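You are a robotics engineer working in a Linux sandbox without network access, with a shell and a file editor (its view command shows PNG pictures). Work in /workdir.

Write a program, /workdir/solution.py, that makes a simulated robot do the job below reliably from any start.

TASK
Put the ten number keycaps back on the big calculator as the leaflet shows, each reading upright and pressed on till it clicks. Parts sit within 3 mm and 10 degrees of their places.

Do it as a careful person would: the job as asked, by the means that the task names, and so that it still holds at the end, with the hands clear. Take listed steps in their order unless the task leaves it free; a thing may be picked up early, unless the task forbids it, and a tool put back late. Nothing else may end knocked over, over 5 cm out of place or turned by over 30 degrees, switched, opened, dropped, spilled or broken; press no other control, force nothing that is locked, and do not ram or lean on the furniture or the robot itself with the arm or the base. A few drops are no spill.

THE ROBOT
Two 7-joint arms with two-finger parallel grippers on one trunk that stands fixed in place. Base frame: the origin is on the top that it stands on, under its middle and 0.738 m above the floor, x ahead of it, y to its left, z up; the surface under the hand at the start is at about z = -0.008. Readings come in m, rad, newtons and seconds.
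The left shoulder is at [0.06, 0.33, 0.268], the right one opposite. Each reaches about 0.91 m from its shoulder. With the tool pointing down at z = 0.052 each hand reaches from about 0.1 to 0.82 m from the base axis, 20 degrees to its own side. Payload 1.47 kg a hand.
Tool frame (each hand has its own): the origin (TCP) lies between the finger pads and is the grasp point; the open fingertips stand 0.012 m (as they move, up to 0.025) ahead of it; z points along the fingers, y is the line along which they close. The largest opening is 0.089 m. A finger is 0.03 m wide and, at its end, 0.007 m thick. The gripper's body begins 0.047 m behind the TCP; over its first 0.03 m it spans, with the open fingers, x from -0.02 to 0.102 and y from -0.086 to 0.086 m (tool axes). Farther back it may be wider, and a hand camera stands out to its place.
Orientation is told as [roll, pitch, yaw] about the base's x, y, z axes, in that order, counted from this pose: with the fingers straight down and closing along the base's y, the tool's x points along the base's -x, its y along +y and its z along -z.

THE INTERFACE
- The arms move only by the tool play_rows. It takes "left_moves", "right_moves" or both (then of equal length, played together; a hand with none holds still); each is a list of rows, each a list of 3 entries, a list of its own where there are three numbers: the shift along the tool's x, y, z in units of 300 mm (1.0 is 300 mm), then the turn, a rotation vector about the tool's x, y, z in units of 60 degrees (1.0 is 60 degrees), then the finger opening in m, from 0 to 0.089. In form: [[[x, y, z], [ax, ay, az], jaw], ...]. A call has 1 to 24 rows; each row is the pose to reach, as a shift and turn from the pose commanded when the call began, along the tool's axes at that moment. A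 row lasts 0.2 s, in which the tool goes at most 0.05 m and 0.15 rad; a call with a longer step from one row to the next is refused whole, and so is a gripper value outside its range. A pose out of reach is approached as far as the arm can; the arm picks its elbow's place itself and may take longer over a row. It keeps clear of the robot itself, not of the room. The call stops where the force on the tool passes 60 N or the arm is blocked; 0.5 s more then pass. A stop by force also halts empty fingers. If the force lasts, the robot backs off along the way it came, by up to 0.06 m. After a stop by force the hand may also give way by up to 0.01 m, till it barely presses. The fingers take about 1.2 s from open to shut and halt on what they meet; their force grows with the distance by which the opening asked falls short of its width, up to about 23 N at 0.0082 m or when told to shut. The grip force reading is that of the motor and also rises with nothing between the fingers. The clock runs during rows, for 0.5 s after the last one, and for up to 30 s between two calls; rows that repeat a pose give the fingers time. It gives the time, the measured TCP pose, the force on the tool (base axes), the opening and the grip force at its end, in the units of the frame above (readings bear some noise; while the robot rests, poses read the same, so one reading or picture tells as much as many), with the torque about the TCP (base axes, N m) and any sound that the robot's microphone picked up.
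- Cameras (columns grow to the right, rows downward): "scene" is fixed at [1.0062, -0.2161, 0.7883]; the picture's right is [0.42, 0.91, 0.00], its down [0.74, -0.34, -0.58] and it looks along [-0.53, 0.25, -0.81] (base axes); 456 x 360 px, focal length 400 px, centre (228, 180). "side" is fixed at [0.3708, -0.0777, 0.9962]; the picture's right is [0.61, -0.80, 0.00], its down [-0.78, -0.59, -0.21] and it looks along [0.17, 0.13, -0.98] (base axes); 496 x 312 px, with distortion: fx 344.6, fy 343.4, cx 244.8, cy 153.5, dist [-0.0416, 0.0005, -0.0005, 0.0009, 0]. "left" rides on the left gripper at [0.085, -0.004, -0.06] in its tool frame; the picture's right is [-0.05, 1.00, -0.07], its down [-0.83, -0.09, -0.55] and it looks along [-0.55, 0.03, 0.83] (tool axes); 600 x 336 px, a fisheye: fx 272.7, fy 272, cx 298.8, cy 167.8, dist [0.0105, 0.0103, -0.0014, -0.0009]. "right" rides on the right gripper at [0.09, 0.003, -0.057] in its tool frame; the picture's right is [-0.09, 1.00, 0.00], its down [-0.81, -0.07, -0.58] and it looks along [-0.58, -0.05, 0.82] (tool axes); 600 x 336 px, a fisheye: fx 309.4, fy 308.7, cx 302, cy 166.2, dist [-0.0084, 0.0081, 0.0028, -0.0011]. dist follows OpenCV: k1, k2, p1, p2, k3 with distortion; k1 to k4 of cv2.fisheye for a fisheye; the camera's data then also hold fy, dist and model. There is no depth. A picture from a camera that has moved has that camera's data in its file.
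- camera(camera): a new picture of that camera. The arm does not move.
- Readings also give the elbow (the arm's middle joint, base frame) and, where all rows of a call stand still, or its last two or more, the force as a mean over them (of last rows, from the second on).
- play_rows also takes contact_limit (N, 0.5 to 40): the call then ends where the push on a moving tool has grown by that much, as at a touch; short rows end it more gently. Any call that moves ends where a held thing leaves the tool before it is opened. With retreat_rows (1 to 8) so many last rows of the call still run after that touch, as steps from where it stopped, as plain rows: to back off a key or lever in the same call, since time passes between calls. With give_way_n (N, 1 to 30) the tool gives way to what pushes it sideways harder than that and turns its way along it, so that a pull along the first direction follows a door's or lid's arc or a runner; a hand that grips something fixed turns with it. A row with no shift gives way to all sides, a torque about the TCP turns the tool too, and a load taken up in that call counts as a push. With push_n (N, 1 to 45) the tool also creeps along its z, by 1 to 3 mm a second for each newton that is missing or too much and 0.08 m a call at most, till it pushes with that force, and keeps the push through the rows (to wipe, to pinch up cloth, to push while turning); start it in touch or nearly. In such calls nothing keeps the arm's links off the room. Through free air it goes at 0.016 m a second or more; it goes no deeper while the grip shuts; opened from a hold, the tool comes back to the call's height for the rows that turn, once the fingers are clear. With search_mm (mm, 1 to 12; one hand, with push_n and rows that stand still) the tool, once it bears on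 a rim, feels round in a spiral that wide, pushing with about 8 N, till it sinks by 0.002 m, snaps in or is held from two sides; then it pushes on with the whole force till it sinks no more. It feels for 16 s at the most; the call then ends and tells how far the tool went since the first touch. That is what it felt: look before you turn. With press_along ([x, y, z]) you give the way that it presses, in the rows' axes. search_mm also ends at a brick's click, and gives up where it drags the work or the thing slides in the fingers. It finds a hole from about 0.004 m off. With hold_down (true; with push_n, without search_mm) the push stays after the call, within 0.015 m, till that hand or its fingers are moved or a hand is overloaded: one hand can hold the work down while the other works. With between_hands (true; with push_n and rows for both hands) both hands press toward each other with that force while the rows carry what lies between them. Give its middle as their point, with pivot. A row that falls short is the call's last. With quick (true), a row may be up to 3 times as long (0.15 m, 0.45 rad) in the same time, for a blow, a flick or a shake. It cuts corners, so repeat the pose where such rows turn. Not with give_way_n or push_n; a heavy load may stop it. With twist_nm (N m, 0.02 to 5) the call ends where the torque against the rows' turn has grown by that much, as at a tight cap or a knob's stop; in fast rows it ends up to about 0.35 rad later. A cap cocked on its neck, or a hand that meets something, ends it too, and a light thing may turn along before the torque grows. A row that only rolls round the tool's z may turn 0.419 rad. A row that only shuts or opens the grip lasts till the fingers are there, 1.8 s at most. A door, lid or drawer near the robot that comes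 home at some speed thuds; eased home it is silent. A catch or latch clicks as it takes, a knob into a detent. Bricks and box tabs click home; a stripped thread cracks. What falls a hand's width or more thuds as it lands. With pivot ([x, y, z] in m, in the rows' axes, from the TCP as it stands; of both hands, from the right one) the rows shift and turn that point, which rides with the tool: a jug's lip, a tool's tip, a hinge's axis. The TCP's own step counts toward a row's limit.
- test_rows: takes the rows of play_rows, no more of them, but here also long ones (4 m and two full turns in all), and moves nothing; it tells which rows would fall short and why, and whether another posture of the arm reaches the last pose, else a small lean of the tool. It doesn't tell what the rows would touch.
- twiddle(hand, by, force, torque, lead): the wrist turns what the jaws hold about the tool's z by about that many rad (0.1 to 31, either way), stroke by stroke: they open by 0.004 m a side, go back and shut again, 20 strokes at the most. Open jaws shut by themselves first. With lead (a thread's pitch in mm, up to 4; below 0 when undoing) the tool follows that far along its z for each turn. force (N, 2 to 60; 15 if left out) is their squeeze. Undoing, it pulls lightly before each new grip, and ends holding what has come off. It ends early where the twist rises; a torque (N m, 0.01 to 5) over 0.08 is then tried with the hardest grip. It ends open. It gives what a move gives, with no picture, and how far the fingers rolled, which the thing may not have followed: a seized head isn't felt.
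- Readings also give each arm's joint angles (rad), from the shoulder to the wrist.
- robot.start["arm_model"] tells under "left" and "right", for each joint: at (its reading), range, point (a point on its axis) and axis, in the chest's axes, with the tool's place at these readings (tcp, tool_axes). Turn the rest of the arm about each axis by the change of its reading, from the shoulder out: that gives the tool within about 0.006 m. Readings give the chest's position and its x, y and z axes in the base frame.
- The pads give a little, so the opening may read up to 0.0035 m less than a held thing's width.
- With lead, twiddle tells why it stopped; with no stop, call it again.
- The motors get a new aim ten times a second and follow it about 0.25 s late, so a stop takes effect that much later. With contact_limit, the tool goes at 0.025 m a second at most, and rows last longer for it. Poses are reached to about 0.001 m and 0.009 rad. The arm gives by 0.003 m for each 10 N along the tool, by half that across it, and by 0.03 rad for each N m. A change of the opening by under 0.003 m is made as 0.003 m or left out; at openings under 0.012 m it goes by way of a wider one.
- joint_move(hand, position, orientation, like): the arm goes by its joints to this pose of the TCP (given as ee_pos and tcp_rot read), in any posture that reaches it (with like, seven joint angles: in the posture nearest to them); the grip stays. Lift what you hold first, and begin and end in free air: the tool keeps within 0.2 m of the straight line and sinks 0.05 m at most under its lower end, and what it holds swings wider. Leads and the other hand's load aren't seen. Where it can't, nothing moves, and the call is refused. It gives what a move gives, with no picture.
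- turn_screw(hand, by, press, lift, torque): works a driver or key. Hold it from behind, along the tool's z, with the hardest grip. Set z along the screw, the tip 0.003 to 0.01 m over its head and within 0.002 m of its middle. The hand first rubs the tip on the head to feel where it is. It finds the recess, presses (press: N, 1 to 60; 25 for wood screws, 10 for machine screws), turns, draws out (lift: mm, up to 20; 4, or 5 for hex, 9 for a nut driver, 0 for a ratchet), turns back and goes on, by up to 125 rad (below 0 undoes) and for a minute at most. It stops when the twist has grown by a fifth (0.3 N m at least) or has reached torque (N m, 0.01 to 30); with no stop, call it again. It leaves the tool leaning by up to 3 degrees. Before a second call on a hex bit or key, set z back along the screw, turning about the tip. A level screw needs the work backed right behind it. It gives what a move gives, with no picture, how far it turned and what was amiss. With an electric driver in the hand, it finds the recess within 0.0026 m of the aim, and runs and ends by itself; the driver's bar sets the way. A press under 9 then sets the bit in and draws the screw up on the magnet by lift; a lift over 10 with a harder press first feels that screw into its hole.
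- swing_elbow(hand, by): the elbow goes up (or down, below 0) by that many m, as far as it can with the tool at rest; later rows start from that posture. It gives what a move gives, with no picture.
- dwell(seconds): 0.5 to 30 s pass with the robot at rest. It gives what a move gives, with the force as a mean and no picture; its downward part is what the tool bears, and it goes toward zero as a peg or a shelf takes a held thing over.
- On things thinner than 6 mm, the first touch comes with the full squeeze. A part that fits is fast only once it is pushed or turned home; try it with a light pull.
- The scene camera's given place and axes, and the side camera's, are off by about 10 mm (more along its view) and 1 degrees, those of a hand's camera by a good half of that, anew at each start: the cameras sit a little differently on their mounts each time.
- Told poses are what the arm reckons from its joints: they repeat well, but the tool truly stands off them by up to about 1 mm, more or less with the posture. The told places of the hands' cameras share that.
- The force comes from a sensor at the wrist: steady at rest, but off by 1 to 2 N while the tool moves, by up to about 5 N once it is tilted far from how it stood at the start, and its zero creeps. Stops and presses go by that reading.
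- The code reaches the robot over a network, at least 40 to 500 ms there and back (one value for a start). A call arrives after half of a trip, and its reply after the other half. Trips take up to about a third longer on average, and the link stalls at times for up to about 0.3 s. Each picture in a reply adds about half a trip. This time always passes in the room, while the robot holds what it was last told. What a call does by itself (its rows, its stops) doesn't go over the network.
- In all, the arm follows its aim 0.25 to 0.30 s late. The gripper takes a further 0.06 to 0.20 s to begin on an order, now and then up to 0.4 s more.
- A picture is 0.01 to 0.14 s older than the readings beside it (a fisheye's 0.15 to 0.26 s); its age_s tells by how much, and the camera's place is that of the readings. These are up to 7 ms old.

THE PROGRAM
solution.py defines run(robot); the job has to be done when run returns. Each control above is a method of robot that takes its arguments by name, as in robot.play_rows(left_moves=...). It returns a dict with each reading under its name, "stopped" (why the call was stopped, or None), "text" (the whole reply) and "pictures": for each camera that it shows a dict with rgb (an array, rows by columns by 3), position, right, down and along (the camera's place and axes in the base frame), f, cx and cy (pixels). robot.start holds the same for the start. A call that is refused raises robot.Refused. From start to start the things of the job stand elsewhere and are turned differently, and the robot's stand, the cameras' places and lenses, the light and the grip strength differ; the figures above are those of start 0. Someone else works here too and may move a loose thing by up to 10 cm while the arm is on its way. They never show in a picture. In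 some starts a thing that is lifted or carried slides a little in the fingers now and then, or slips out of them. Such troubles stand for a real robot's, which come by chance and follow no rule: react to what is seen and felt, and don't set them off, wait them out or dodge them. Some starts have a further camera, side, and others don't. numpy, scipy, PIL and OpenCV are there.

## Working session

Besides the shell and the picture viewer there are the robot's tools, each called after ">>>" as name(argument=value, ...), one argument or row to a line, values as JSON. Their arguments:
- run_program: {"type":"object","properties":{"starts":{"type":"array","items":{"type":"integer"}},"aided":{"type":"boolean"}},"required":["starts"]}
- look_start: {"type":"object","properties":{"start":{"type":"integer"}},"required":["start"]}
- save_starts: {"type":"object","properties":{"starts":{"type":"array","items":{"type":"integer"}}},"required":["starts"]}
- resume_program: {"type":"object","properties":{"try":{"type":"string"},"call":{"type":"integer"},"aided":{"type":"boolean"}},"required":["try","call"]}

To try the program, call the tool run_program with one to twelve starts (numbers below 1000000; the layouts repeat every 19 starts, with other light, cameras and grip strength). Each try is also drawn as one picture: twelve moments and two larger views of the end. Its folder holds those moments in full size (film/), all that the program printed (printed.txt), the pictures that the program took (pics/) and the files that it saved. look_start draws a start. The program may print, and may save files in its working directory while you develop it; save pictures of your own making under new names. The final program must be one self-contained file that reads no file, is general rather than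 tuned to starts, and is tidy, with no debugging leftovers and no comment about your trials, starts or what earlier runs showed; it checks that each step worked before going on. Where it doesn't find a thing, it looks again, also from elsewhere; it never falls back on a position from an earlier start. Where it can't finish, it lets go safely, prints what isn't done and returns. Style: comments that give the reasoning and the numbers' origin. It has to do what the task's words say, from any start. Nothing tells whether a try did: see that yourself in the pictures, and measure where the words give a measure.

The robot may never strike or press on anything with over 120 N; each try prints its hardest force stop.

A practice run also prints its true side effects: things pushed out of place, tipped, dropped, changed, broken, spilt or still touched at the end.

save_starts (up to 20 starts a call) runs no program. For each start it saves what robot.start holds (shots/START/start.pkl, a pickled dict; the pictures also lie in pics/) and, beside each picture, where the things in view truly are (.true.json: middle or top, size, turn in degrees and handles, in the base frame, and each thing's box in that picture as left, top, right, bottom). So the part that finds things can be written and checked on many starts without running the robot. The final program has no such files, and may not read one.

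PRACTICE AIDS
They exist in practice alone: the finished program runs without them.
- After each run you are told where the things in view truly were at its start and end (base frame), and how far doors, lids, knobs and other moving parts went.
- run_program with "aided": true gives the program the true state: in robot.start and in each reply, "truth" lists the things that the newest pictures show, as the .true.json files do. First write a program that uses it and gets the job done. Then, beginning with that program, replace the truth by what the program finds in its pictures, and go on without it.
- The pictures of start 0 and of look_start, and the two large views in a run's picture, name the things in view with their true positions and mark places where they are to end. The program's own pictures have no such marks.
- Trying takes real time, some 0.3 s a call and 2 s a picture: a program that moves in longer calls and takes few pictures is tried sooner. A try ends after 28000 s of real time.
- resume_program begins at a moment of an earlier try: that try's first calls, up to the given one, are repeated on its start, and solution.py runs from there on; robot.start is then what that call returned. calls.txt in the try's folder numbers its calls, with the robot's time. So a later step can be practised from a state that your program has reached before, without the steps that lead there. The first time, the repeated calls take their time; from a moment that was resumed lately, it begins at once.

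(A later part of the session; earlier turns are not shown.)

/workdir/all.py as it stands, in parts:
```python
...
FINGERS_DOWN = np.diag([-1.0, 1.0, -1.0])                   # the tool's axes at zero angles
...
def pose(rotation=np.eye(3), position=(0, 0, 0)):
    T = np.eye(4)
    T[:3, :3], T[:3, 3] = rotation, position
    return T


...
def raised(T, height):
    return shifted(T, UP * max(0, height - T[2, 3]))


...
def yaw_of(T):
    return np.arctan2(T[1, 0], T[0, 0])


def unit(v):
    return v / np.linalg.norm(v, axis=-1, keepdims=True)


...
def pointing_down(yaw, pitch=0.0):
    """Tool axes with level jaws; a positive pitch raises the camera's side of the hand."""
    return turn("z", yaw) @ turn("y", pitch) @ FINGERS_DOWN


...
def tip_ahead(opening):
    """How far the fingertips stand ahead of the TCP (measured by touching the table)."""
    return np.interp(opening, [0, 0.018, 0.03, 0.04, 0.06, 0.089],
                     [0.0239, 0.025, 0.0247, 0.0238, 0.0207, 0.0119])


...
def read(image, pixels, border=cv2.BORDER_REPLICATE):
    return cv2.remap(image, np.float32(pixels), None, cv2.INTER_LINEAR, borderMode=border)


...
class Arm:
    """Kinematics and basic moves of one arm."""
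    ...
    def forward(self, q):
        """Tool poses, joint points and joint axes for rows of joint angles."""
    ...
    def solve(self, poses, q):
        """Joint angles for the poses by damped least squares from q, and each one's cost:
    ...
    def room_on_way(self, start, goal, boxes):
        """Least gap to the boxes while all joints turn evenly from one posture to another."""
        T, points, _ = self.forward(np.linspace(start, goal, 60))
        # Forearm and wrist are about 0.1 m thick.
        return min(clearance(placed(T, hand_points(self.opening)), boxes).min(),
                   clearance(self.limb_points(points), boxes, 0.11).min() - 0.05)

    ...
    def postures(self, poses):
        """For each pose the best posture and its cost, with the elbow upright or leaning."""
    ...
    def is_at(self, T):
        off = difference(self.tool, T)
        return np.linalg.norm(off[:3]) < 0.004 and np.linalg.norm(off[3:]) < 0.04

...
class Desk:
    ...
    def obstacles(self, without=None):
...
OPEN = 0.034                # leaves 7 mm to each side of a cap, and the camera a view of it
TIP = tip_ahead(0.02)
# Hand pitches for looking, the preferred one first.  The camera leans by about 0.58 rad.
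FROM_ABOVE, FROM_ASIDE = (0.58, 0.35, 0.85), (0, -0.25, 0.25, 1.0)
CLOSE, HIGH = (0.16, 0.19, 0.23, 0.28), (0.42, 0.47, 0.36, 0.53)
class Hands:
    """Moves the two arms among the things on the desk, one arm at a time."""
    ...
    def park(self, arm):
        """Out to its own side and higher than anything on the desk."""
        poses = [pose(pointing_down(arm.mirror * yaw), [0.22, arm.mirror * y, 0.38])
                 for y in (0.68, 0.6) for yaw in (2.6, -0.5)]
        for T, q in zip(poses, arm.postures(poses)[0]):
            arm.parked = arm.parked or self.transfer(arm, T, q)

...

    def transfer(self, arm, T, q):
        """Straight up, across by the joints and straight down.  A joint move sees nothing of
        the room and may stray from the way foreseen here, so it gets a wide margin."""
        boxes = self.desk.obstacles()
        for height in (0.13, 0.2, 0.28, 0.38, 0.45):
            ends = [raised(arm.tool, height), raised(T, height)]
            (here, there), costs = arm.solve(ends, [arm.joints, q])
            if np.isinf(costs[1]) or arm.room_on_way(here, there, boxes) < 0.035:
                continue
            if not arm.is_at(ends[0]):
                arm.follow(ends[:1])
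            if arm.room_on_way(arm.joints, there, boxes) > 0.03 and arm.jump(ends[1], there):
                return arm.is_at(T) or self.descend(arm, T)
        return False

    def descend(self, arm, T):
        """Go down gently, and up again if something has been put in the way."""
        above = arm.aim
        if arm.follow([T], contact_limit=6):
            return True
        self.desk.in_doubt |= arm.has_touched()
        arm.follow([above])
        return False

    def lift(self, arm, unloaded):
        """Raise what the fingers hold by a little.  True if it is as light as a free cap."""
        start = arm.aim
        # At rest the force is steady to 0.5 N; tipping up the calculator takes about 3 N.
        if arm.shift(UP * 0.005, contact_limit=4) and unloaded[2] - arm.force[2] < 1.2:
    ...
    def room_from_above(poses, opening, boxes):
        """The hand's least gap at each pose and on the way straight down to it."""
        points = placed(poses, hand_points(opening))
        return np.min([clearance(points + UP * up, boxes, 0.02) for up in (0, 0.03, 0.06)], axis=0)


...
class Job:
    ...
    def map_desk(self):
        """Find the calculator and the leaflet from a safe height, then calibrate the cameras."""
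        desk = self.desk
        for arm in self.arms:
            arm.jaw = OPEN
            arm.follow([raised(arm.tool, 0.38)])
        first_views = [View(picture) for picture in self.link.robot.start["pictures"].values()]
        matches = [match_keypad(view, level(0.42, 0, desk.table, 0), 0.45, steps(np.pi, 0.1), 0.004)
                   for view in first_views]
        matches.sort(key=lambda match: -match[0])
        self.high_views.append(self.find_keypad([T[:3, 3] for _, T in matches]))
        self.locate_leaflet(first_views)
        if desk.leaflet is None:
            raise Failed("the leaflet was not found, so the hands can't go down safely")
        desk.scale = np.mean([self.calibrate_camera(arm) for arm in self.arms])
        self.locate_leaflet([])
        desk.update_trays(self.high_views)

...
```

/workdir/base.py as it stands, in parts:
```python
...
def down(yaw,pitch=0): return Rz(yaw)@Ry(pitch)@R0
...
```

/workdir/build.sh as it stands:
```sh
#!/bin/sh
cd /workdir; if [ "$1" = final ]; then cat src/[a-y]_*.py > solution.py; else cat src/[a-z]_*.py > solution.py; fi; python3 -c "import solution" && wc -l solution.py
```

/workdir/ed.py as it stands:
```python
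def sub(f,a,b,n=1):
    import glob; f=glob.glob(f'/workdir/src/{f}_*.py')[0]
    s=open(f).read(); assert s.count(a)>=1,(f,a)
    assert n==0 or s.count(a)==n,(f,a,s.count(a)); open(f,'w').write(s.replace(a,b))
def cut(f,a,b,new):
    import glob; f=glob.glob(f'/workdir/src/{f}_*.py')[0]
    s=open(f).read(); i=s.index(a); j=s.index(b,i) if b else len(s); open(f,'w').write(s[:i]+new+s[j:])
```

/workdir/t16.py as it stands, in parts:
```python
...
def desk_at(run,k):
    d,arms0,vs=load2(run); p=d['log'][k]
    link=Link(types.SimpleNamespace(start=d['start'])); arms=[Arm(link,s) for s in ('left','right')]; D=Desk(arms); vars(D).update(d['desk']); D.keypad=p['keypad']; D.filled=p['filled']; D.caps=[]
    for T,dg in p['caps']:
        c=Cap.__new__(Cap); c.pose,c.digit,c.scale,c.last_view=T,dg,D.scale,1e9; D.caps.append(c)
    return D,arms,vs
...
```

```bash
cd /workdir && cp -r src src_v4 && python3 - <<'E'
from ed import *
cut('g','    def transfer(self, arm, T, q):','    def descend(self, arm, T):','''    def transfer(self, arm, T, q):
        """Straight up, across and straight down."""
        is_over = self.cross(arm, T, q)
        # Far out the hand can't rise over the leaflet; then it is drawn in on the way.
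        for end in (T, arm.tool):
            if not is_over:
                place = arm.shoulder[:2] + 0.42 * unit((end[:3, 3] - arm.shoulder)[:2])
                stop = pose(end[:3, :3], [*place, ALOFT])
                is_over = (self.cross(arm, stop, arm.postures([stop])[0][0])
                           and self.cross(arm, T, q))
        return is_over and (arm.is_at(T) or self.descend(arm, T))

    def cross(self, arm, T, q):
        """Go up, and by the joints to some height over T.  A joint move sees nothing of the
        room and may stray from the way foreseen here, so it gets a wide margin."""
        boxes = self.desk.obstacles()
        for height in (0.13, 0.2, 0.28, 0.33, ALOFT, 0.45):
            ends = [raised(arm.tool, height), raised(T, height)]
            (here, there), costs = arm.solve(ends, [arm.joints, q])
            if np.isinf(costs[1]) or arm.room_on_way(here, there, boxes) < 0.035:
                continue
            if not arm.is_at(ends[0]):
                arm.follow(ends[:1])
            if arm.room_on_way(arm.joints, there, boxes) > 0.03 and arm.jump(ends[1], there):
                return True
        return False

''')
sub('g',"[0.22, arm.mirror * y, 0.38]","[0.22, arm.mirror * y, ALOFT]")
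sub('g',"TIP = tip_ahead(0.02)\n","TIP = tip_ahead(0.02)\nALOFT = 0.38                # a hand this high clears the leaflet by a hand's width\n")
sub('i',"raised(arm.tool, 0.38)","raised(arm.tool, ALOFT)")
E
./build.sh
cat > t29.py <<'E'
from t16 import *
D,arms,vs=desk_at('025_start57',85)
H=Hands(arms,D); a=arms[0]; link=a.link
def setq(arm,q):
    T=arm.forward(np.array([q]))[0][0]
    link.readings[arm.side+'_joint angles']=q; link.readings[arm.side+'_ee_pos']=T[:3,3]
    link.readings[arm.side+'_tcp_rot']=Rotation.from_matrix(T[:3,:3]@FINGERS_DOWN).as_euler('xyz'); link.readings[arm.side+'_grip_width']=.034; arm.aim=T
n=[0]
def jump(self,T,q): setq(self,q); n[0]+=1; return True
def follow(self,path,**k): setq(self,self.solve([path[-1]],[self.joints])[0][0]); return True
Arm.jump=jump; Arm.follow=follow
park=pose(pointing_down(2.6),[.22,.68,.38]); qp=a.postures([park])[0][0]
for x,y in [(.674,.197),(.75,.2),(.8,.1),(.7,.3),(.72,.38),(.6,.3),(.5,0)]:
  out=[]
  for yaw in np.arange(4)*np.pi/2:
    T=pose(pointing_down(yaw),[x,y,.066]); q,c=a.postures([T])
    if not np.isfinite(c[0]) or H.room_from_above([T],.034,D.obstacles())[0]<.01: out.append('-'); continue
    setq(a,qp); n[0]=0; ok=H.transfer(a,T,q[0]); m=n[0]; n[0]=0; back=H.transfer(a,park,qp); out.append((ok,m,back,n[0]))
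  print(x,y,out)
print(D.leaflet[:3,3],np.degrees(yaw_of(D.leaflet)))
E
python3 t29.py
```

```text
1941 solution.py
0.674 0.197 [(True, 1, np.True_, 1), (True, 1, np.True_, 1), (True, 1, np.True_, 1), (True, 1, np.True_, 1)]
0.75 0.2 [(True, 2, True, 1), (True, 2, np.True_, 2), (True, 2, np.True_, 2), (True, 2, np.True_, 2)]
0.8 0.1 ['-', '-', '-', '-']
0.7 0.3 [(True, 2, np.True_, 1), (True, 2, np.True_, 1), (True, 2, np.True_, 1), (True, 2, np.True_, 1)]
0.72 0.38 ['-', '-', '-', '-']
0.6 0.3 ['-', (True, 1, np.True_, 1), '-', '-']
0.5 0 [(True, 1, np.True_, 1), (True, 1, np.True_, 1), (True, 1, np.True_, 1), (True, 1, np.True_, 1)]
[ 0.459  0.294 -0.007] 16.494009495457394
```

>>> run_program(
  starts=[76,54,60,62,64,65,66,69,72,74],
  aided=true,
)

```text
start 76: the program ran to its end; ended at 2525 s after 1494 calls; force stops 0; side effects: none; picture: runs/030_start76/film.png
truly, at the start (base frame, m): big desk calculator middle [0.495, 0.112, 0.02], turned 19.0 degrees; number keycap middle [0.376, 0.022, 0.003], turned -114.0 degrees; number keycap middle [0.314, -0.016, 0.003], turned -166.0 degrees; number keycap middle [0.337, 0.168, 0.003], turned -67.0 degrees; number keycap middle [0.205, 0.126, 0.003], turned -33.0 degrees; number keycap middle [0.177, 0.0, 0.003], turned -100.0 degrees; number keycap middle [0.721, 0.131, 0.003], turned 97.0 degrees; number keycap middle [0.843, -0.01, -0.001], turned 154.0 degrees; number keycap middle [0.674, 0.195, 0.003], turned 81.0 degrees; number keycap middle [0.745, 0.213, 0.003], turned 34.0 degrees; number keycap middle [0.829, 0.17, 0.003], turned 51.0 degrees; calculator leaflet middle [0.432, 0.386, 0.125], turned 16.0 degrees; blue keycap tray middle [0.267, 0.056, -0.002], turned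 20.0 degrees
truly, at the end (base frame, m): big desk calculator middle [0.503, 0.18, 0.02], turned 18.0 degrees; number keycap middle [0.484, 0.149, 0.018], turned 18.0 degrees; number keycap middle [0.528, 0.191, 0.018], turned 18.0 degrees; number keycap middle [0.492, 0.124, 0.018], turned 18.0 degrees; number keycap middle [0.536, 0.166, 0.018], turned 18.0 degrees; number keycap middle [0.5, 0.098, 0.018], turned 17.0 degrees; number keycap middle [0.476, 0.174, 0.018], turned 18.0 degrees; number keycap middle [0.518, 0.132, 0.018], turned 18.0 degrees; number keycap middle [0.51, 0.157, 0.018], turned 19.0 degrees; number keycap middle [0.502, 0.182, 0.018], turned 18.0 degrees; number keycap middle [0.544, 0.14, 0.018], turned 18.0 degrees
All ten keycaps are on.
filled [9, 8, 7, 6, 5, 4, 3, 2, 1, 0] real 2652 pics 242 fails {'transfer': 1, 'chaos': 6, 'put_on_stem': 7, 'find_held': 1, 'identify': 8} laid 13

start 54: the program ran to its end; ended at 6424 s after 3280 calls; force stops 0; side effects: none; picture: runs/030_start54/film.png
truly, at the start (base frame, m): big desk calculator middle [0.301, 0.047, 0.023], turned -87.0 degrees; number keycap middle [0.214, 0.242, 0.005], turned -163.0 degrees; number keycap middle [0.212, 0.295, 0.005], turned 79.0 degrees; number keycap middle [0.355, 0.244, 0.005], turned -42.0 degrees; number keycap middle [0.421, 0.238, 0.001], turned -163.0 degrees; number keycap middle [0.225, 0.427, 0.005], turned -151.0 degrees; number keycap middle [0.234, -0.115, 0.005], turned -111.0 degrees; number keycap middle [0.206, -0.148, 0.005], turned 56.0 degrees; number keycap middle [0.317, -0.081, 0.005], turned -1.0 degrees; number keycap middle [0.298, -0.147, 0.005], turned -158.0 degrees; number keycap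 middle [0.25, -0.252, 0.005], turned 16.0 degrees; calculator leaflet middle [0.556, -0.019, 0.128], turned -81.0 degrees; brown keycap tray middle [0.296, -0.183, 0.001], turned -89.0 degrees; blue keycap tray middle [0.279, 0.326, 0.001], turned -86.0 degrees
truly, at the end (base frame, m): big desk calculator middle [0.301, 0.048, 0.023], turned -87.0 degrees; number keycap middle [0.276, 0.074, 0.021], turned -87.0 degrees; number keycap middle [0.305, 0.021, 0.021], turned -87.0 degrees; number keycap middle [0.249, 0.073, 0.021], turned -87.0 degrees; number keycap middle [0.279, 0.019, 0.021], turned -87.0 degrees; number keycap middle [0.223, 0.072, 0.021], turned -87.0 degrees; number keycap middle [0.302, 0.076, 0.021], turned -87.0 degrees; number keycap middle [0.251, 0.045, 0.021], turned -89.0 degrees; number keycap middle [0.277, 0.047, 0.021], turned -86.0 degrees; number keycap middle [0.304, 0.048, 0.021], turned -87.0 degrees; number keycap middle [0.252, 0.018, 0.021], turned -87.0 degrees
All ten keycaps are on.
filled [9, 8, 7, 6, 5, 4, 3, 2, 1, 0] real 5648 pics 613 fails {'refused': 1, 'chaos': 7, 'put_on_stem': 7, 'identify': 88, 'pick': 9, 'wrong pose': 6} laid 9

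start 60: the program ran to its end; ended at 1603 s after 962 calls; force stops 0; side effects: none; picture: runs/030_start60/film.png
truly, at the start (base frame, m): big desk calculator middle [0.335, 0.022, 0.019], turned -81.0 degrees; number keycap middle [0.204, 0.201, 0.001], turned -63.0 degrees; number keycap middle [0.192, 0.251, 0.001], turned 54.0 degrees; number keycap middle [0.344, 0.22, 0.001], turned 101.0 degrees; number keycap middle [0.322, 0.316, 0.001], turned -22.0 degrees; number keycap middle [0.222, 0.375, 0.001], turned -99.0 degrees; number keycap middle [0.285, -0.179, 0.001], turned 118.0 degrees; number keycap middle [0.279, -0.232, 0.001], turned 22.0 degrees; number keycap middle [0.417, -0.173, 0.001], turned -17.0 degrees; number keycap middle [0.362, -0.232, 0.001], turned -49.0 degrees; number keycap middle [0.367, -0.326, 0.001], turned -28.0 degrees; calculator leaflet middle [0.581, -0.007, 0.123], turned -74.0 degrees; brown keycap tray middle [0.356, -0.232, -0.004], turned -74.0 degrees; blue keycap tray middle [0.268, 0.277, -0.004], turned -81.0 degrees
truly, at the end (base frame, m): big desk calculator middle [0.335, 0.022, 0.019], turned -81.0 degrees; number keycap middle [0.307, 0.047, 0.018], turned -81.0 degrees; number keycap middle [0.343, -0.006, 0.018], turned -81.0 degrees; number keycap middle [0.279, 0.043, 0.018], turned -82.0 degrees; number keycap middle [0.315, -0.01, 0.018], turned -81.0 degrees; number keycap middle [0.252, 0.038, 0.018], turned -82.0 degrees; number keycap middle [0.334, 0.051, 0.018], turned -81.0 degrees; number keycap middle [0.284, 0.014, 0.018], turned -80.0 degrees; number keycap middle [0.311, 0.018, 0.018], turned -81.0 degrees; number keycap middle [0.338, 0.023, 0.018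], turned -82.0 degrees; number keycap middle [0.288, -0.014, 0.018], turned -81.0 degrees
All ten keycaps are on.
filled [9, 8, 7, 6, 5, 4, 3, 2, 1, 0] real 1760 pics 150 fails {'chaos': 3, 'put_on_stem': 6, 'find_held': 1, 'track_keypad': 1, 'map_again': 1} laid 8

start 62: the program ran to its end; ended at 1773 s after 1096 calls; force stops 1, the hardest at 69 N; side effects: none; picture: runs/030_start62/film.png
truly, at the start (base frame, m): big desk calculator middle [0.28, 0.163, 0.019], turned -84.0 degrees; number keycap middle [0.224, 0.328, 0.001], turned -152.0 degrees; number keycap middle [0.209, 0.393, 0.001], turned -48.0 degrees; number keycap middle [0.386, 0.357, 0.001], turned 101.0 degrees; number keycap middle [0.321, 0.426, 0.001], turned -59.0 degrees; number keycap middle [0.208, 0.521, 0.001], turned -84.0 degrees; number keycap middle [0.23, -0.028, 0.001], turned 31.0 degrees; number keycap middle [0.11, -0.112, -0.003], turned -133.0 degrees; number keycap middle [0.356, -0.072, 0.001], turned -127.0 degrees; number keycap middle [0.362, -0.135, 0.001], turned -98.0 degrees; number keycap middle [0.266, -0.184, 0.001], turned -57.0 degrees; calculator leaflet middle [0.55, 0.219, 0.123], turned -93.0 degrees; brown keycap tray middle [0.295, -0.099, -0.003], turned -86.0 degrees; blue keycap tray middle [0.27, 0.432, -0.003], turned -81.0 degrees
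truly, at the end (base frame, m): big desk calculator middle [0.28, 0.163, 0.019], turned -84.0 degrees; number keycap middle [0.253, 0.188, 0.017], turned -85.0 degrees; number keycap middle [0.286, 0.136, 0.017], turned -84.0 degrees; number keycap middle [0.227, 0.185, 0.017], turned -84.0 degrees; number keycap middle [0.26, 0.133, 0.017], turned -85.0 degrees; number keycap middle [0.2, 0.182, 0.017], turned -83.0 degrees; number keycap middle [0.28, 0.191, 0.017], turned -83.0 degrees; number keycap middle [0.23, 0.157, 0.017], turned -83.0 degrees; number keycap middle [0.257, 0.16, 0.017], turned -81.0 degrees; number keycap middle [0.283, 0.164, 0.017], turned -85.0 degrees; number keycap middle [0.233, 0.13, 0.017], turned -85.0 degrees
All ten keycaps are on.
filled [9, 8, 7, 6, 5, 4, 3, 2, 1, 0] real 1947 pics 176 fails {'stop:stopped in row 3 (left hand): the force on the too': 1, 'chaos': 4, 'put_on_stem': 4, 'pick': 2, 'identify': 10, 'wrong pose': 1} laid 5

start 64: the program ran to its end; ended at 1683 s after 843 calls; force stops 0; side effects: none; picture: runs/030_start64/film.png
truly, at the start (base frame, m): big desk calculator middle [0.345, -0.032, 0.024], turned -88.0 degrees; number keycap middle [0.276, 0.199, 0.004], turned 96.0 degrees; number keycap middle [0.309, 0.286, 0.004], turned -28.0 degrees; number keycap middle [0.317, 0.233, 0.004], turned -122.0 degrees; number keycap middle [0.414, 0.241, 0.004], turned -83.0 degrees; number keycap middle [0.346, 0.366, 0.004], turned -27.0 degrees; number keycap middle [0.28, -0.186, 0.004], turned -40.0 degrees; number keycap middle [0.252, -0.268, 0.01], turned 133.0 degrees; number keycap middle [0.345, -0.159, 0.004], turned 177.0 degrees; number keycap middle [0.357, -0.291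, 0.004], turned 108.0 degrees; number keycap middle [0.311, -0.331, 0.004], turned 161.0 degrees; blue keycap tray middle [0.369, 0.261, -0.001], turned -107.0 degrees; calculator leaflet middle [0.591, -0.102, 0.126], turned -80.0 degrees; brown keycap tray middle [0.352, -0.264, -0.001], turned -85.0 degrees
truly, at the end (base frame, m): big desk calculator middle [0.346, -0.032, 0.024], turned -88.0 degrees; number keycap middle [0.318, -0.003, 0.022], turned -88.0 degrees; number keycap middle [0.35, -0.062, 0.022], turned -88.0 degrees; number keycap middle [0.289, -0.004, 0.022], turned -88.0 degrees; number keycap middle [0.321, -0.063, 0.022], turned -88.0 degrees; number keycap middle [0.26, -0.005, 0.022], turned -88.0 degrees; number keycap middle [0.347, -0.001, 0.022], turned -87.0 degrees; number keycap middle [0.291, -0.034, 0.022], turned -88.0 degrees; number keycap middle [0.32, -0.033, 0.022], turned -88.0 degrees; number keycap middle [0.349, -0.032, 0.022], turned -86.0 degrees; number keycap middle [0.292, -0.064, 0.022], turned -87.0 degrees
All ten keycaps are on.
filled [9, 8, 7, 6, 5, 4, 3, 2, 1, 0] real 1723 pics 137 fails {'chaos': 4, 'put_on_stem': 4, 'pick': 1} laid 5

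start 65: the program ran to its end; ended at 2936 s after 1658 calls; force stops 1, the hardest at 94 N; side effects: none; picture: runs/030_start65/film.png
truly, at the start (base frame, m): big desk calculator middle [0.343, 0.057, 0.027], turned -107.0 degrees; number keycap middle [0.256, 0.251, 0.009], turned -145.0 degrees; number keycap middle [0.263, 0.321, 0.009], turned -77.0 degrees; number keycap middle [0.386, 0.262, 0.009], turned 30.0 degrees; number keycap middle [0.35, 0.351, 0.009], turned -158.0 degrees; number keycap middle [0.279, 0.365, 0.009], turned -34.0 degrees; number keycap middle [0.272, -0.156, 0.009], turned 34.0 degrees; number keycap middle [0.163, -0.252, 0.006], turned -36.0 degrees; number keycap middle [0.424, -0.164, 0.014], turned -118.0 degrees; number keycap middle [0.386, -0.272, 0.009], turned 100.0 degrees; number keycap middle [0.288, -0.294, 0.009], turned 177.0 degrees; blue keycap tray middle [0.328, 0.323, 0.005], turned -91.0 degrees; brown keycap tray middle [0.318, -0.24, 0.005], turned -94.0 degrees; calculator leaflet middle [0.595, 0.066, 0.132], turned -101.0 degrees
truly, at the end (base frame, m): big desk calculator middle [0.343, 0.056, 0.027], turned -107.0 degrees; number keycap middle [0.328, 0.091, 0.026], turned -107.0 degrees; number keycap middle [0.337, 0.028, 0.026], turned -108.0 degrees; number keycap middle [0.301, 0.098, 0.026], turned -106.0 degrees; number keycap middle [0.311, 0.036, 0.026], turned -109.0 degrees; number keycap middle [0.275, 0.106, 0.026], turned -107.0 degrees; number keycap middle [0.354, 0.083, 0.026], turned -107.0 degrees; number keycap middle [0.293, 0.071, 0.026], turned -105.0 degrees; number keycap middle [0.319, 0.063, 0.026], turned -108.0 degrees; number keycap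 middle [0.346, 0.055, 0.026], turned -107.0 degrees; number keycap middle [0.285, 0.044, 0.026], turned -108.0 degrees
All ten keycaps are on.
filled [9, 8, 7, 6, 5, 4, 3, 2, 1, 0] real 2926 pics 285 fails {'chaos': 7, 'put_on_stem': 7, 'stop:stopped in row 3 (left hand): the force on the too': 1, 'pick': 3, 'identify': 28, 'wrong pose': 2} laid 7

start 66: the program ran to its end; ended at 1448 s after 864 calls; force stops 0; side effects: none; picture: runs/030_start66/film.png
truly, at the start (base frame, m): big desk calculator middle [0.294, 0.078, 0.018], turned -123.0 degrees; number keycap middle [0.329, 0.28, 0.001], turned 31.0 degrees; number keycap middle [0.358, 0.351, 0.001], turned 27.0 degrees; number keycap middle [0.445, 0.219, 0.001], turned 8.0 degrees; number keycap middle [0.408, 0.325, 0.001], turned 22.0 degrees; number keycap middle [0.44, 0.358, 0.001], turned 140.0 degrees; number keycap middle [0.138, -0.028, 0.001], turned -110.0 degrees; number keycap middle [0.12, -0.103, 0.001], turned -159.0 degrees; number keycap middle [0.236, -0.072, 0.001], turned 117.0 degrees; number keycap middle [0.254, -0.123, 0.001], turned 160.0 degrees; number keycap middle [0.087, -0.192, 0.001], turned 72.0 degrees; calculator leaflet middle [0.515, -0.076, 0.123], turned -122.0 degrees; blue keycap tray middle [0.447, 0.311, -0.003], turned -122.0 degrees
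truly, at the end (base frame, m): big desk calculator middle [0.294, 0.078, 0.018], turned -123.0 degrees; number keycap middle [0.289, 0.114, 0.017], turned -122.0 degrees; number keycap middle [0.281, 0.052, 0.017], turned -123.0 degrees; number keycap middle [0.266, 0.129, 0.017], turned -123.0 degrees; number keycap middle [0.259, 0.067, 0.017], turned -123.0 degrees; number keycap middle [0.244, 0.144, 0.017], turned -123.0 degrees; number keycap middle [0.312, 0.1, 0.017], turned -123.0 degrees; number keycap middle [0.251, 0.105, 0.017], turned -123.0 degrees; number keycap middle [0.274, 0.091, 0.017], turned -123.0 degrees; number keycap middle [0.297, 0.076, 0.017], turned -123.0 degrees; number keycap middle [0.236, 0.082, 0.017], turned -123.0 degrees
All ten keycaps are on.
filled [9, 8, 7, 6, 5, 4, 3, 2, 1, 0] real 1553 pics 136 fails {'stop:stopped in row 10 (left hand): the held thing left': 1, 'carry': 1, 'put_on_stem': 6, 'chaos': 4, 'pick': 1} laid 6

start 69: the program ran to its end; ended at 2002 s after 1175 calls; force stops 0; side effects: none; picture: runs/030_start69/film.png
truly, at the start (base frame, m): big desk calculator middle [0.295, 0.086, 0.024], turned -117.0 degrees; number keycap middle [0.282, 0.276, 0.014], turned 54.0 degrees; number keycap middle [0.416, 0.353, 0.006], turned 27.0 degrees; number keycap middle [0.392, 0.228, 0.006], turned 70.0 degrees; number keycap middle [0.456, 0.227, 0.006], turned -153.0 degrees; number keycap middle [0.466, 0.343, 0.006], turned 80.0 degrees; number keycap middle [0.131, -0.015, 0.006], turned 80.0 degrees; number keycap middle [0.078, -0.113, 0.006], turned -146.0 degrees; number keycap middle [0.248, -0.093, 0.006], turned -27.0 degrees; number keycap middle [0.191, -0.211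, 0.006], turned -78.0 degrees; number keycap middle [0.076, -0.162, 0.006], turned 57.0 degrees; calculator leaflet middle [0.513, -0.03, 0.128], turned -120.0 degrees; blue keycap tray middle [0.44, 0.292, 0.002], turned -134.0 degrees
truly, at the end (base frame, m): big desk calculator middle [0.294, 0.084, 0.024], turned -117.0 degrees; number keycap middle [0.285, 0.121, 0.023], turned -117.0 degrees; number keycap middle [0.284, 0.058, 0.023], turned -116.0 degrees; number keycap middle [0.26, 0.133, 0.023], turned -118.0 degrees; number keycap middle [0.259, 0.07, 0.023], turned -116.0 degrees; number keycap middle [0.236, 0.146, 0.023], turned -117.0 degrees; number keycap middle [0.31, 0.108, 0.023], turned -117.0 degrees; number keycap middle [0.248, 0.108, 0.023], turned -118.0 degrees; number keycap middle [0.272, 0.095, 0.023], turned -117.0 degrees; number keycap middle [0.297, 0.083, 0.023], turned -117.0 degrees; number keycap middle [0.235, 0.082, 0.023], turned -117.0 degrees
All ten keycaps are on.
filled [9, 8, 7, 6, 5, 4, 3, 2, 1, 0] real 2121 pics 195 fails {'chaos': 3, 'put_on_stem': 4, 'stop:stopped in row 15 (left hand): the held thing left': 1, 'carry': 1, 'refused': 1, 'reach': 2, 'descend': 1, 'transfer': 1, 'pick': 1, 'identify': 8} laid 9

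start 72: the program ran to its end; ended at 1189 s after 700 calls; force stops 0; side effects: none; picture: runs/030_start72/film.png
truly, at the start (base frame, m): big desk calculator middle [0.328, -0.073, 0.026], turned -84.0 degrees; number keycap middle [0.207, 0.023, 0.008], turned -90.0 degrees; number keycap middle [0.184, 0.123, 0.008], turned 73.0 degrees; number keycap middle [0.343, 0.104, 0.008], turned 50.0 degrees; number keycap middle [0.216, 0.181, 0.008], turned -84.0 degrees; number keycap middle [0.194, 0.254, 0.008], turned -30.0 degrees; number keycap middle [0.271, -0.263, 0.008], turned -159.0 degrees; number keycap middle [0.285, -0.332, 0.008], turned 28.0 degrees; number keycap middle [0.329, -0.235, 0.008], turned -73.0 degrees; number keycap middle [0.347, -0.285, 0.008], turned 162.0 degrees; number keycap middle [0.327, -0.362, 0.008], turned -161.0 degrees; calculator leaflet middle [0.546, -0.033, 0.13], turned -81.0 degrees; brown keycap tray middle [0.353, -0.305, 0.003], turned -80.0 degrees; blue keycap tray middle [0.251, 0.186, 0.003], turned -72.0 degrees
truly, at the end (base frame, m): big desk calculator middle [0.328, -0.073, 0.026], turned -84.0 degrees; number keycap middle [0.3, -0.046, 0.025], turned -84.0 degrees; number keycap middle [0.334, -0.101, 0.025], turned -83.0 degrees; number keycap middle [0.273, -0.049, 0.025], turned -84.0 degrees; number keycap middle [0.306, -0.104, 0.025], turned -84.0 degrees; number keycap middle [0.245, -0.052, 0.025], turned -84.0 degrees; number keycap middle [0.328, -0.044, 0.025], turned -85.0 degrees; number keycap middle [0.275, -0.078, 0.025], turned -85.0 degrees; number keycap middle [0.303, -0.075, 0.025], turned -85.0 degrees; number keycap middle [0.331, -0.072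, 0.025], turned -84.0 degrees; number keycap middle [0.278, -0.106, 0.025], turned -85.0 degrees
All ten keycaps are on.
filled [9, 8, 7, 6, 5, 4, 3, 2, 1, 0] real 1286 pics 114 fails {'chaos': 2, 'put_on_stem': 2} laid 4

start 74: the program ran to its end; ended at 2157 s after 1232 calls; force stops 0; side effects: none; picture: runs/030_start74/film.png
truly, at the start (base frame, m): big desk calculator middle [0.301, 0.059, 0.023], turned -97.0 degrees; number keycap middle [0.222, 0.201, 0.005], turned -125.0 degrees; number keycap middle [0.246, 0.335, 0.005], turned 82.0 degrees; number keycap middle [0.374, 0.258, 0.005], turned 113.0 degrees; number keycap middle [0.379, 0.367, 0.005], turned 98.0 degrees; number keycap middle [0.301, 0.37, 0.005], turned -161.0 degrees; number keycap middle [0.236, -0.156, 0.005], turned 176.0 degrees; number keycap middle [0.102, -0.226, 0.001], turned 82.0 degrees; number keycap middle [0.354, -0.133, 0.005], turned 155.0 degrees; number keycap middle [0.343, -0.179, 0.005], turned 146.0 degrees; number keycap middle [0.278, -0.276, 0.005], turned 169.0 degrees; calculator leaflet middle [0.57, 0.039, 0.126], turned -95.0 degrees; brown keycap tray middle [0.295, -0.201, 0.0], turned -92.0 degrees; blue keycap tray middle [0.308, 0.305, 0.0], turned -94.0 degrees
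truly, at the end (base frame, m): big desk calculator middle [0.301, 0.059, 0.023], turned -97.0 degrees; number keycap middle [0.28, 0.09, 0.021], turned -96.0 degrees; number keycap middle [0.301, 0.03, 0.021], turned -98.0 degrees; number keycap middle [0.253, 0.094, 0.021], turned -97.0 degrees; number keycap middle [0.273, 0.033, 0.021], turned -97.0 degrees; number keycap middle [0.225, 0.097, 0.021], turned -97.0 degrees; number keycap middle [0.308, 0.087, 0.021], turned -97.0 degrees; number keycap middle [0.249, 0.065, 0.021], turned -97.0 degrees; number keycap middle [0.277, 0.062, 0.021], turned -97.0 degrees; number keycap middle [0.304, 0.058, 0.021], turned -97.0 degrees; number keycap middle [0.246, 0.036, 0.021], turned -97.0 degrees
All ten keycaps are on.
filled [9, 8, 7, 6, 5, 4, 3, 2, 1, 0] real 2293 pics 201 fails {'chaos': 5, 'put_on_stem': 5, 'reach': 1, 'carry': 1, 'lay_down': 1, 'identify': 8} laid 10
```

```bash
cd /workdir; for r in 030_start62 030_start65; do echo == $r; grep -n -B22 -A14 "STOPPED" runs/$r/trace.txt | cut -c1-260; done
```

```text
== 030_start62
187-[ 235    385s v 47]         carry  -> True T[286.  136.2  69.2]y-83.8 F[-0.4  0.2  0.1] w18.7
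188-[ 237    386s v 48]         look left -> view T[286.3 135.9  69.6]y-83.8 F[-0.3  0.1 -0.2] w18.7 true in-tool [ 0.9  0.4 22.6] tilt0
189-[ 237    386s v 48]         find_held  -> T[-0.4  0.4 22.6]y-0.0 
190-[ 237    386s v 48]         track_keypad  view -> True T[256.5 161.8  -8.8]y-83.8 share 0.84
191-[ 239    389s v 48]         touch left [-0.    -0.    -0.009] 6 -> False T[286.3 137.5  43.6]y-83.8 F[-0.3  0.   0.1] w18.7
192-[ 240    390s v 48]           set_jaw left 0.0212 -> None T[286.2 137.5  43.5]y-83.8 F[-0.3  0.   0.1] w21.1
193-[ 242    394s v 48]           set_jaw left 0.0340 -> None T[286.5 137.4  83.4]y-83.9 F[-0.4  0.1 -0.1] w34.3
194-[ 242    394s v 48]         let_go  left 0.0212 -> None 
195-[ 242    394s v 48]       put_on_stem  9 Plan(1.6 left [2] stem=True open34 in-tool[ 0.  -0.  22.6] goal[286. 136.  41.] lean0 q7 -2.0>-0.8) view -> True 
196-[ 242    394s v 48]     move_cap  Cap(9 0.95 sup0.64 m0.84 at[268.  428.7   1.7] tilt0 yaw-61) Plan(1.6 left [2] stem=True open34 in-tool[ 0.  -0.  22.6] goal[286. 136.  41.] lean0 q7 -2.0>-0.8) -> True 
197-[ 244    395s v 49]       look left -> view T[286.5 137.4  83.4]y-83.9 F[-0.3  0.  -0.1] w34.3 true in-tool [ 1.4 -0.2 64.4] tilt0
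198-[ 244    395s v 49]       track_keypad  view -> True T[256.6 162.   -8.8]y-83.7 share 0.95
199-[ 244    395s v 49]         sits_on_stem  Cap(9 0.96 sup0.68 m0.84 at[286.3 137.4  18.9] tilt3 yaw-84) 9 -> True 
200-[ 244    395s v 49]       shows_on_stem  view 9 -> True 
201-[ 245    396s v 49]         set_jaw left 0 -> None T[286.5 137.4  83.4]y-83.9 F[-0.4 -0.1 -0.2] w0.0
202-[ 247    400s v 49]         touch left [-0.    -0.    -0.013] -> True T[286.3 137.5  49.2]y-83.9 F[-0.5 -0.1  0.8] w0.0
203-[ 247    400s v 49]       touch_place  left 9 0.0342 -> 0.0012 
204-[ 248    400s v 49]           T[286.3 137.5  49.2]y-83.9 F[-0.5 -0.1  0.8] w0.0
205-[ 249    401s v 49]           T[286.6 137.2  49. ]y-83.9 F[-3.6  1.5  9.8] w0.0
206-[ 250    403s v 49]           T[286.6 137.1  48.8]y-83.9 F[-6.4  3.3 19.5] w0.0
207-[ 251    404s v 49]           T[286.5 137.1  48.7]y-83.9 F[-6.7  4.1 27.9] w0.0
208-[ 252    405s v 49]       HEARD snap
209:[ 252    405s v 49]       STOPPED stopped in row 3 (left hand): the force on the tool passed its limit at 69 N (the readings are from after the stop); the commanded pose is now the measured one
210-[ 252    405s v 49]           T[286.2 137.4  48.4]y-83.9 F[-4.2  2.3 31.3] w0.0
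211-[ 253    406s v 49]           T[285.6 137.7  47.6]y-83.8 F[ 0.2  1.1 17.3] w0.0
212-[ 254    409s v 49]     press  left 9 -> True 
213-[ 254    409s v 49]   fit  9 -> True 
214-[ 254    409s v 49]     take_stock  () -> None 
215-[ 254    409s v 49]     sits_on_stem  Cap(8 0.97 sup0.63 m0.84 at[ 361.5 -133.6    0. ] tilt0 yaw-98) 8 -> False 
216-[ 254    409s v 49]     choose_plan  -> Plan(2.2 left [2] stem=True open34 in-tool[ 0.  -0.  22.6] goal[283. 165.  40.] lean0 q7 -0.7>-0.8) 
217-[ 257    416s v 49]       transfer  -> True left T[ 361.5 -133.6   62.7]y-97.9[ 1.   0.5  0.   1.9 -0.   0.8 -0.7]
218-[ 259    416s v 50]       look left -> view T[ 361.4 -133.4   63. ]y-97.9 F[-0.7  0.1  0.1] w33.9 true in-tool [ 1.8 -0.9 62. ] tilt0
219-[ 261    421s v 50]         touch left [-0.     0.    -0.024] -> True T[ 361.8 -133.6   19.1]y-97.9 F[-0.6  0.1  0.8] w33.9
220-[ 263    424s v 50]         set_jaw left 0 -> None T[ 361.8 -133.    24.1]y-97.4 F[-0.5 -0.1  0.1] w18.7
221-[ 263    424s v 50]       pick  Cap(8 0.97 sup0.63 m0.84 at[ 361.5 -133.6    0. ] tilt0 yaw-98) Plan(2.2 left [2] stem=True open34 in-tool[ 0.  -0.  22.6] goal[283. 165.  40.] lean0 q7 -0.7>-0.8) view -> True 
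222-[ 265    425s v 51]       look left -> view T[ 361.8 -133.    24.1]y-97.4 F[-0.5  0.   0. ] w18.7 true in-tool [ 1.7 -0.4 23.1] tilt0
223-[ 266    426s v 51]       lift  left [-0.7  0.1  0.1] -> True T[ 361.4 -132.8   28.5]y-97.4 F[-0.6  0.   0.1] w18.7
== 030_start65
734-[ 781   1388s v120]         look right -> view T[327.   32.8 158.2]y120.2 F[-0.4  0.3  0.6] w34.0
735-[ 781   1388s v120]         track_keypad  view -> True T[319.3  62.8   0.3]y-107.1 share 1.00
736-[ 781   1388s v120]         changed_spots  -> ([0.349 0.152 0.034],[0.347 0.069 0.034],[0.318 0.049 0.034],[0.355 0.029 0.034]) 
737-[ 783   1394s v120]         transfer  -> True right T[ 220. -680.  380.]y31.0[-1.1 -0.3 -0.   1.9 -0.   1.5 -1.7]
738-[ 785   1399s v120]         transfer  -> True left T[365.4 202.5  67.5]y-90.0[ 0.1 -0.1  0.   2.8  1.   0.7 -2.3]
739-[ 787   1401s v121]         look left -> view T[365.2 203.3  67.4]y-89.9 F[-1.5  0.5 -0.2] w34.0 true in-tool [ 4.1 13.3 72.6] tilt90
740-[ 787   1401s v121]           find_face_up  -> Cap(None 0.57 sup0.10 m0.11 at[335.6 148.1   6.8] tilt0 yaw-108) 
741-[ 790   1407s v121]           transfer  -> True left T[366.3 142.6  85.8]y-150.0[ 0.5 -0.1  0.   2.6  0.   0.6 -2.1]
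742-[ 792   1408s v122]           look left -> view T[366.1 142.7  86.3]y-150.0 F[-1.1  0.5 -0.4] w34.0 true in-tool [ 3.7 22.  77.3] tilt90
743-[ 795   1418s v122]           transfer  -> True left T[332.4 160.4  86.1]y90.0[ 0.4 -0.3  0.1  2.8  0.5  0.5  1.6]
744-[ 797   1419s v123]           look left -> view T[332.1 160.9  86.5]y89.9 F[-1.1  0.5 -0.4] w34.0 true in-tool [18.3 19.8 75.3] tilt90
745-[ 800   1426s v123]           transfer  -> True left T[364.7 161.6  86.1]y-30.0[ 0.5  0.  -0.   2.4 -0.   0.9 -0. ]
746-[ 802   1428s v124]           look left -> view T[364.8 162.2  86.4]y-30.0 F[-0.8  0.6 -0.2] w34.0 true in-tool [ 9.3  8.5 77.5] tilt90
747-[ 802   1428s v124]           find_any_pose  -> Cap(None 0.66 sup0.55 m0.59 at[351.3 159.8   9.6] tilt90 yaw152) 
748-[ 802   1428s v124]         identify  [0.349 0.152 0.009] view -> Cap(None 0.66 sup0.55 m0.59 at[351.3 159.8   9.6] tilt90 yaw152) 
749-[ 802   1428s v124]         TRUE [352. 160.   9.] tilt 90 yaw -167.0 point off [-3. -8.  0.] 
750-[ 802   1428s v124]       search_calculator  -> None 
751-[ 802   1428s v124]     take_stock  ([0.327 0.134 0.077],[0.385 0.262 0.011]) -> None 
752-[ 802   1428s v124]     sits_on_stem  Cap(None 0.66 sup0.55 m0.59 at[351.3 159.8   9.6] tilt90 yaw152) 1 -> False 
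753-[ 802   1428s v124]     choose_plan  -> Plan(16.5 left [7, 0, 0] stem=False open34 in-tool[12.   0.2 31.1] goal[345. 254.  45.] lean0 q7 -0.8>-0.8) 
754-[ 805   1442s v124]       transfer  -> True left T[348.4 171.5  80.7]y-75.0[ 0.5 -0.2 -0.   2.7  0.   0.6 -0.8]
755-[ 807   1443s v125]       look left -> view T[348.1 171.7  81. ]y-75.1 F[-1.   0.6 -0.2] w34.0 true in-tool [12.3 -0.8 72. ] tilt90
756:[ 810   1447s v125]           STOPPED stopped in row 3 (left hand): the force on the tool passed its limit at 94 N (the readings are from after the stop); the commanded pose is now the measured one
757-[ 810   1449s v125]         set_jaw left 0 -> None T[349.3 170.8  44.2]y-75.1 F[-1.   0.6 -0.4] w0.0
758-[ 810   1449s v125]       pick  Cap(None 0.66 sup0.55 m0.59 at[351.3 159.8   9.6] tilt90 yaw152) Plan(16.5 left [7, 0, 0] stem=False open34 in-tool[12.   0.2 31.1] goal[345. 254.  45.] lean0 q7 -0.8>-0.8) view -> False 
759-[ 811   1451s v125]         set_jaw left 0.0340 -> None T[349.1 170.9  44.1]y-75.1 F[-1.   0.6 -0.4] w34.0
760-[ 813   1454s v125]         set_jaw left 0.0340 -> None T[348.7 171.1  83.8]y-75.1 F[-0.9  0.5 -0.6] w34.0
761-[ 813   1454s v125]       let_go  left 0.0340 -> None 
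762-[ 813   1454s v125]     move_cap  Cap(None 0.66 sup0.55 m0.59 at[351.3 159.8   9.6] tilt90 yaw152) Plan(16.5 left [7, 0, 0] stem=False open34 in-tool[12.   0.2 31.1] goal[345. 254.  45.] lean0 q7 -0.8>-0.8) -> False 
763-[ 815   1458s v125]       transfer  -> True left T[342.  241.  317.9]y-60.0[-0.  -0.9 -0.   2.7  0.5  1.2 -1.2]
764-[ 817   1459s v126]       look left -> view T[342.7 241.6 316.9]y-60.1 F[-1.5  0.2 -0.3] w34.0
765-[ 819   1466s v126]         transfer  -> True left T[397.1 242.6  69.5]y-60.0[ 0.3 -0.2 -0.1  2.8  1.3  0.4 -2.2]
766-[ 821   1468s v127]         look left -> view T[397.1 242.8  69.4]y-60.1 F[-1.5  0.4 -0.2] w34.0 true in-tool [ 9.5 15.7 78.3] tilt90
767-[ 821   1468s v127]           find_face_up  -> Cap(None 0.54 sup0.03 m0.02 at[412.6 199.9   6.8] tilt0 yaw94) 
768-[ 824   1474s v127]           transfer  -> True left T[428.  190.8  87.8]y-120.0[ 0.3 -0.   0.   2.5  0.   0.6 -1.7]
769-[ 826   1476s v128]           look left -> view T[427.8 190.7  87.7]y-119.9 F[-0.9  0.8 -0.3] w34.0 true in-tool [ 9.1 16.6 78.7] tilt90
770-[ 829   1485s v128]           transfer  -> True left T[389.7 189.1  88.1]y120.0[ 0.3 -0.2  0.1  2.8  0.4  0.4  2.1]
```

```bash
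cd /workdir && cat > snaps.py <<'E'
import glob,re,sys,numpy as np
for f in sorted(sum([glob.glob(f'runs/{n}_*/trace.txt') for n in sys.argv[1:]],[])):
    L=open(f).read().split('\n'); out=[]
    for i,l in enumerate(L):
        if 'HEARD snap' in l:
            fz=lambda s:(lambda m: float(m.group(1).split()[-1]) if m else np.nan)(re.search(r'F\[([^\]]*)\]',s))
            st='STOPPED' in L[i+1]
            out.append(f"{fz(L[i-1]):.0f}>{fz(L[i+1+st]):.0f}{'!' if st else ''}")
    print(f.split('/')[1],' '.join(out))
E
python3 snaps.py 019 024 025 030; grep -h "STOPPED" runs/0[123]*/trace.txt | grep "passed its" | cut -c1-140; cat show.py
```

```text
019_start24 7>15 16>22 23>27 -0>8 -1>7 7>15 12>17 -0>7 -0>7 11>15
019_start32 1>7 nan>1 1>6 1>7 nan>1 nan>1 1>6 nan>1 1>6 nan>1
019_start33 25>31 27>30 35>38 26>30 22>26 22>26 23>30 13>18 37>40 16>22
019_start36 20>23 18>23 11>17 6>13 6>13 7>16 6>13 12>17 7>14 8>17
019_start37 15>19 15>21 8>16 7>15 8>16 5>11 8>16 8>17 6>12 7>13
019_start38 17>22 21>24 6>12 11>16 15>19 12>17 15>19 16>20 15>19 6>11
019_start45 17>19 0>6 17>21 1>6 0>7 5>12 0>7 6>14 0>6 0>6
019_start46 7>14 18>22 12>17 8>14 17>20 8>16 12>18 12>17 15>22 8>15
019_start47 0>7 1>6 0>6 nan>-0 -0>7 0>6 1>7 1>8 0>7 1>8
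019_start50 6>14 6>12 0>7 8>15 15>21 1>8 7>13 1>8 8>16 9>16
019_start53 2>8 7>14 7>12 5>11 1>6 6>12 8>16 10>18 6>12 6>12
024_start35 1>9 13>17 6>11 15>18 1>7 0>8 14>20 7>13 1>6 0>7
024_start37 7>15 14>21 9>15 7>15 15>20 5>11 9>16 8>17 6>11 7>13
024_start39 32>38 34>39 28>32 29>33 29>35 24>28 33>39 29>34 31>33 29>36
024_start40 28>30 32>37 30>36 28>34 28>33 31>37 28>35 28>30 32>37 32>38
024_start41 1>8 1>6 0>5 1>7 0>7 0>6 1>8 0>7 1>8 1>8
024_start42 11>16 8>16 9>17 17>23 7>13 6>13 8>16 8>16 8>14 7>14
024_start43 10>18 7>16 8>16 1>8 6>11 8>16 1>8 8>16 0>8 6>11
024_start44 0>7 nan>1 nan>1 nan>1 0>7 nan>1 nan>1 0>6 nan>1 nan>1
024_start48 28>33 32>37 28>31 27>31 29>34 31>39 30>36 29>35 32>36 30>35
024_start49 20>24 21>24 8>15 8>16 7>15 15>21 24>29 1>8 1>7 7>16
024_start51 6>13 13>19 0>7 7>14 7>13 14>20 1>7 7>13 7>15 8>14
024_start6 15>22 21>23 20>26 6>14 8>14 7>14 7>14 7>14 22>26 8>15
025_start48 32>35 31>36 31>35 27>31 27>33 33>38 33>35 28>34 31>36 30>34
025_start54 22>27 7>14 8>15 24>27 13>19 15>22 19>25 20>24
025_start55 -1>-0 1>5 1>5 nan>-0 0>5 nan>-1 nan>0 0>6 nan>-1 0>5
025_start56 1>7 8>15 1>8 8>15 5>10 5>11 9>15 7>14 6>12 0>7
025_start57 5>10 -0>5 0>6 6>9 1>6 1>6 5>10 11>15 5>9 2>7
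025_start58 1>7 0>5 2>8 2>8 0>5 nan>2 2>8 2>10 nan>3 3>10
030_start54 21>27 14>19 11>17 23>29 12>18 17>20 20>22 20>24 22>24 18>22
030_start60 27>33 31>36 30>35 29>33 32>38 30>35 30>37 28>34 31>37 32>38
030_start62 28>31! 23>27 24>30 30>35 31>36 29>34 24>28 26>31 29>36 35>40
030_start64 0>6 7>13 1>7 1>5 1>7 6>12 1>7 1>6 0>6 7>14
030_start65 28>30 28>34 31>36 31>37 34>39 30>34 22>28 26>30 25>31 31>36
030_start66 1>7 0>6 1>7 0>6 1>8 1>6 6>12 1>6 2>9 1>9
030_start69 1>7 1>8 1>8 8>15 1>8 1>9 6>12 0>6 1>8 10>17
030_start72 0>6 0>6 0>6 0>6 0>6 1>6 6>14 0>6 1>7 1>7
030_start74 24>26 17>22 26>29 21>28 20>25 15>21 8>16 14>22 26>32 27>30
030_start76 32>35 29>34 30>35 26>28 30>34 32>35 25>27 34>39 26>30 26>31
[ 123    224s v 26]           STOPPED stopped in row 5 (left hand): the force on the tool passed its limit at 69 N (the readings are from af
[ 143    268s v 29]             STOPPED stopped in row 4 (left hand): the force on the tool passed its limit at 60 N (the readings are from 
[ 252    405s v 49]       STOPPED stopped in row 3 (left hand): the force on the tool passed its limit at 69 N (the readings are from after 
[ 810   1447s v125]           STOPPED stopped in row 3 (left hand): the force on the tool passed its limit at 94 N (the readings are from af
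from dev import *
d,arms,vs=load2(sys.argv[1]); ims=[]
for k in map(int,sys.argv[2:]):
    im=bgr(vs[k-1].rgb); cv2.putText(im,str(k),(5,20),0,.7,(0,255,255),2); ims.append(im)
if len(ims)%2: ims.append(ims[0]*0)
cv2.imwrite('v/a.png',np.vstack([np.hstack(ims[k:k+2]) for k in range(0,len(ims),2)]))
```

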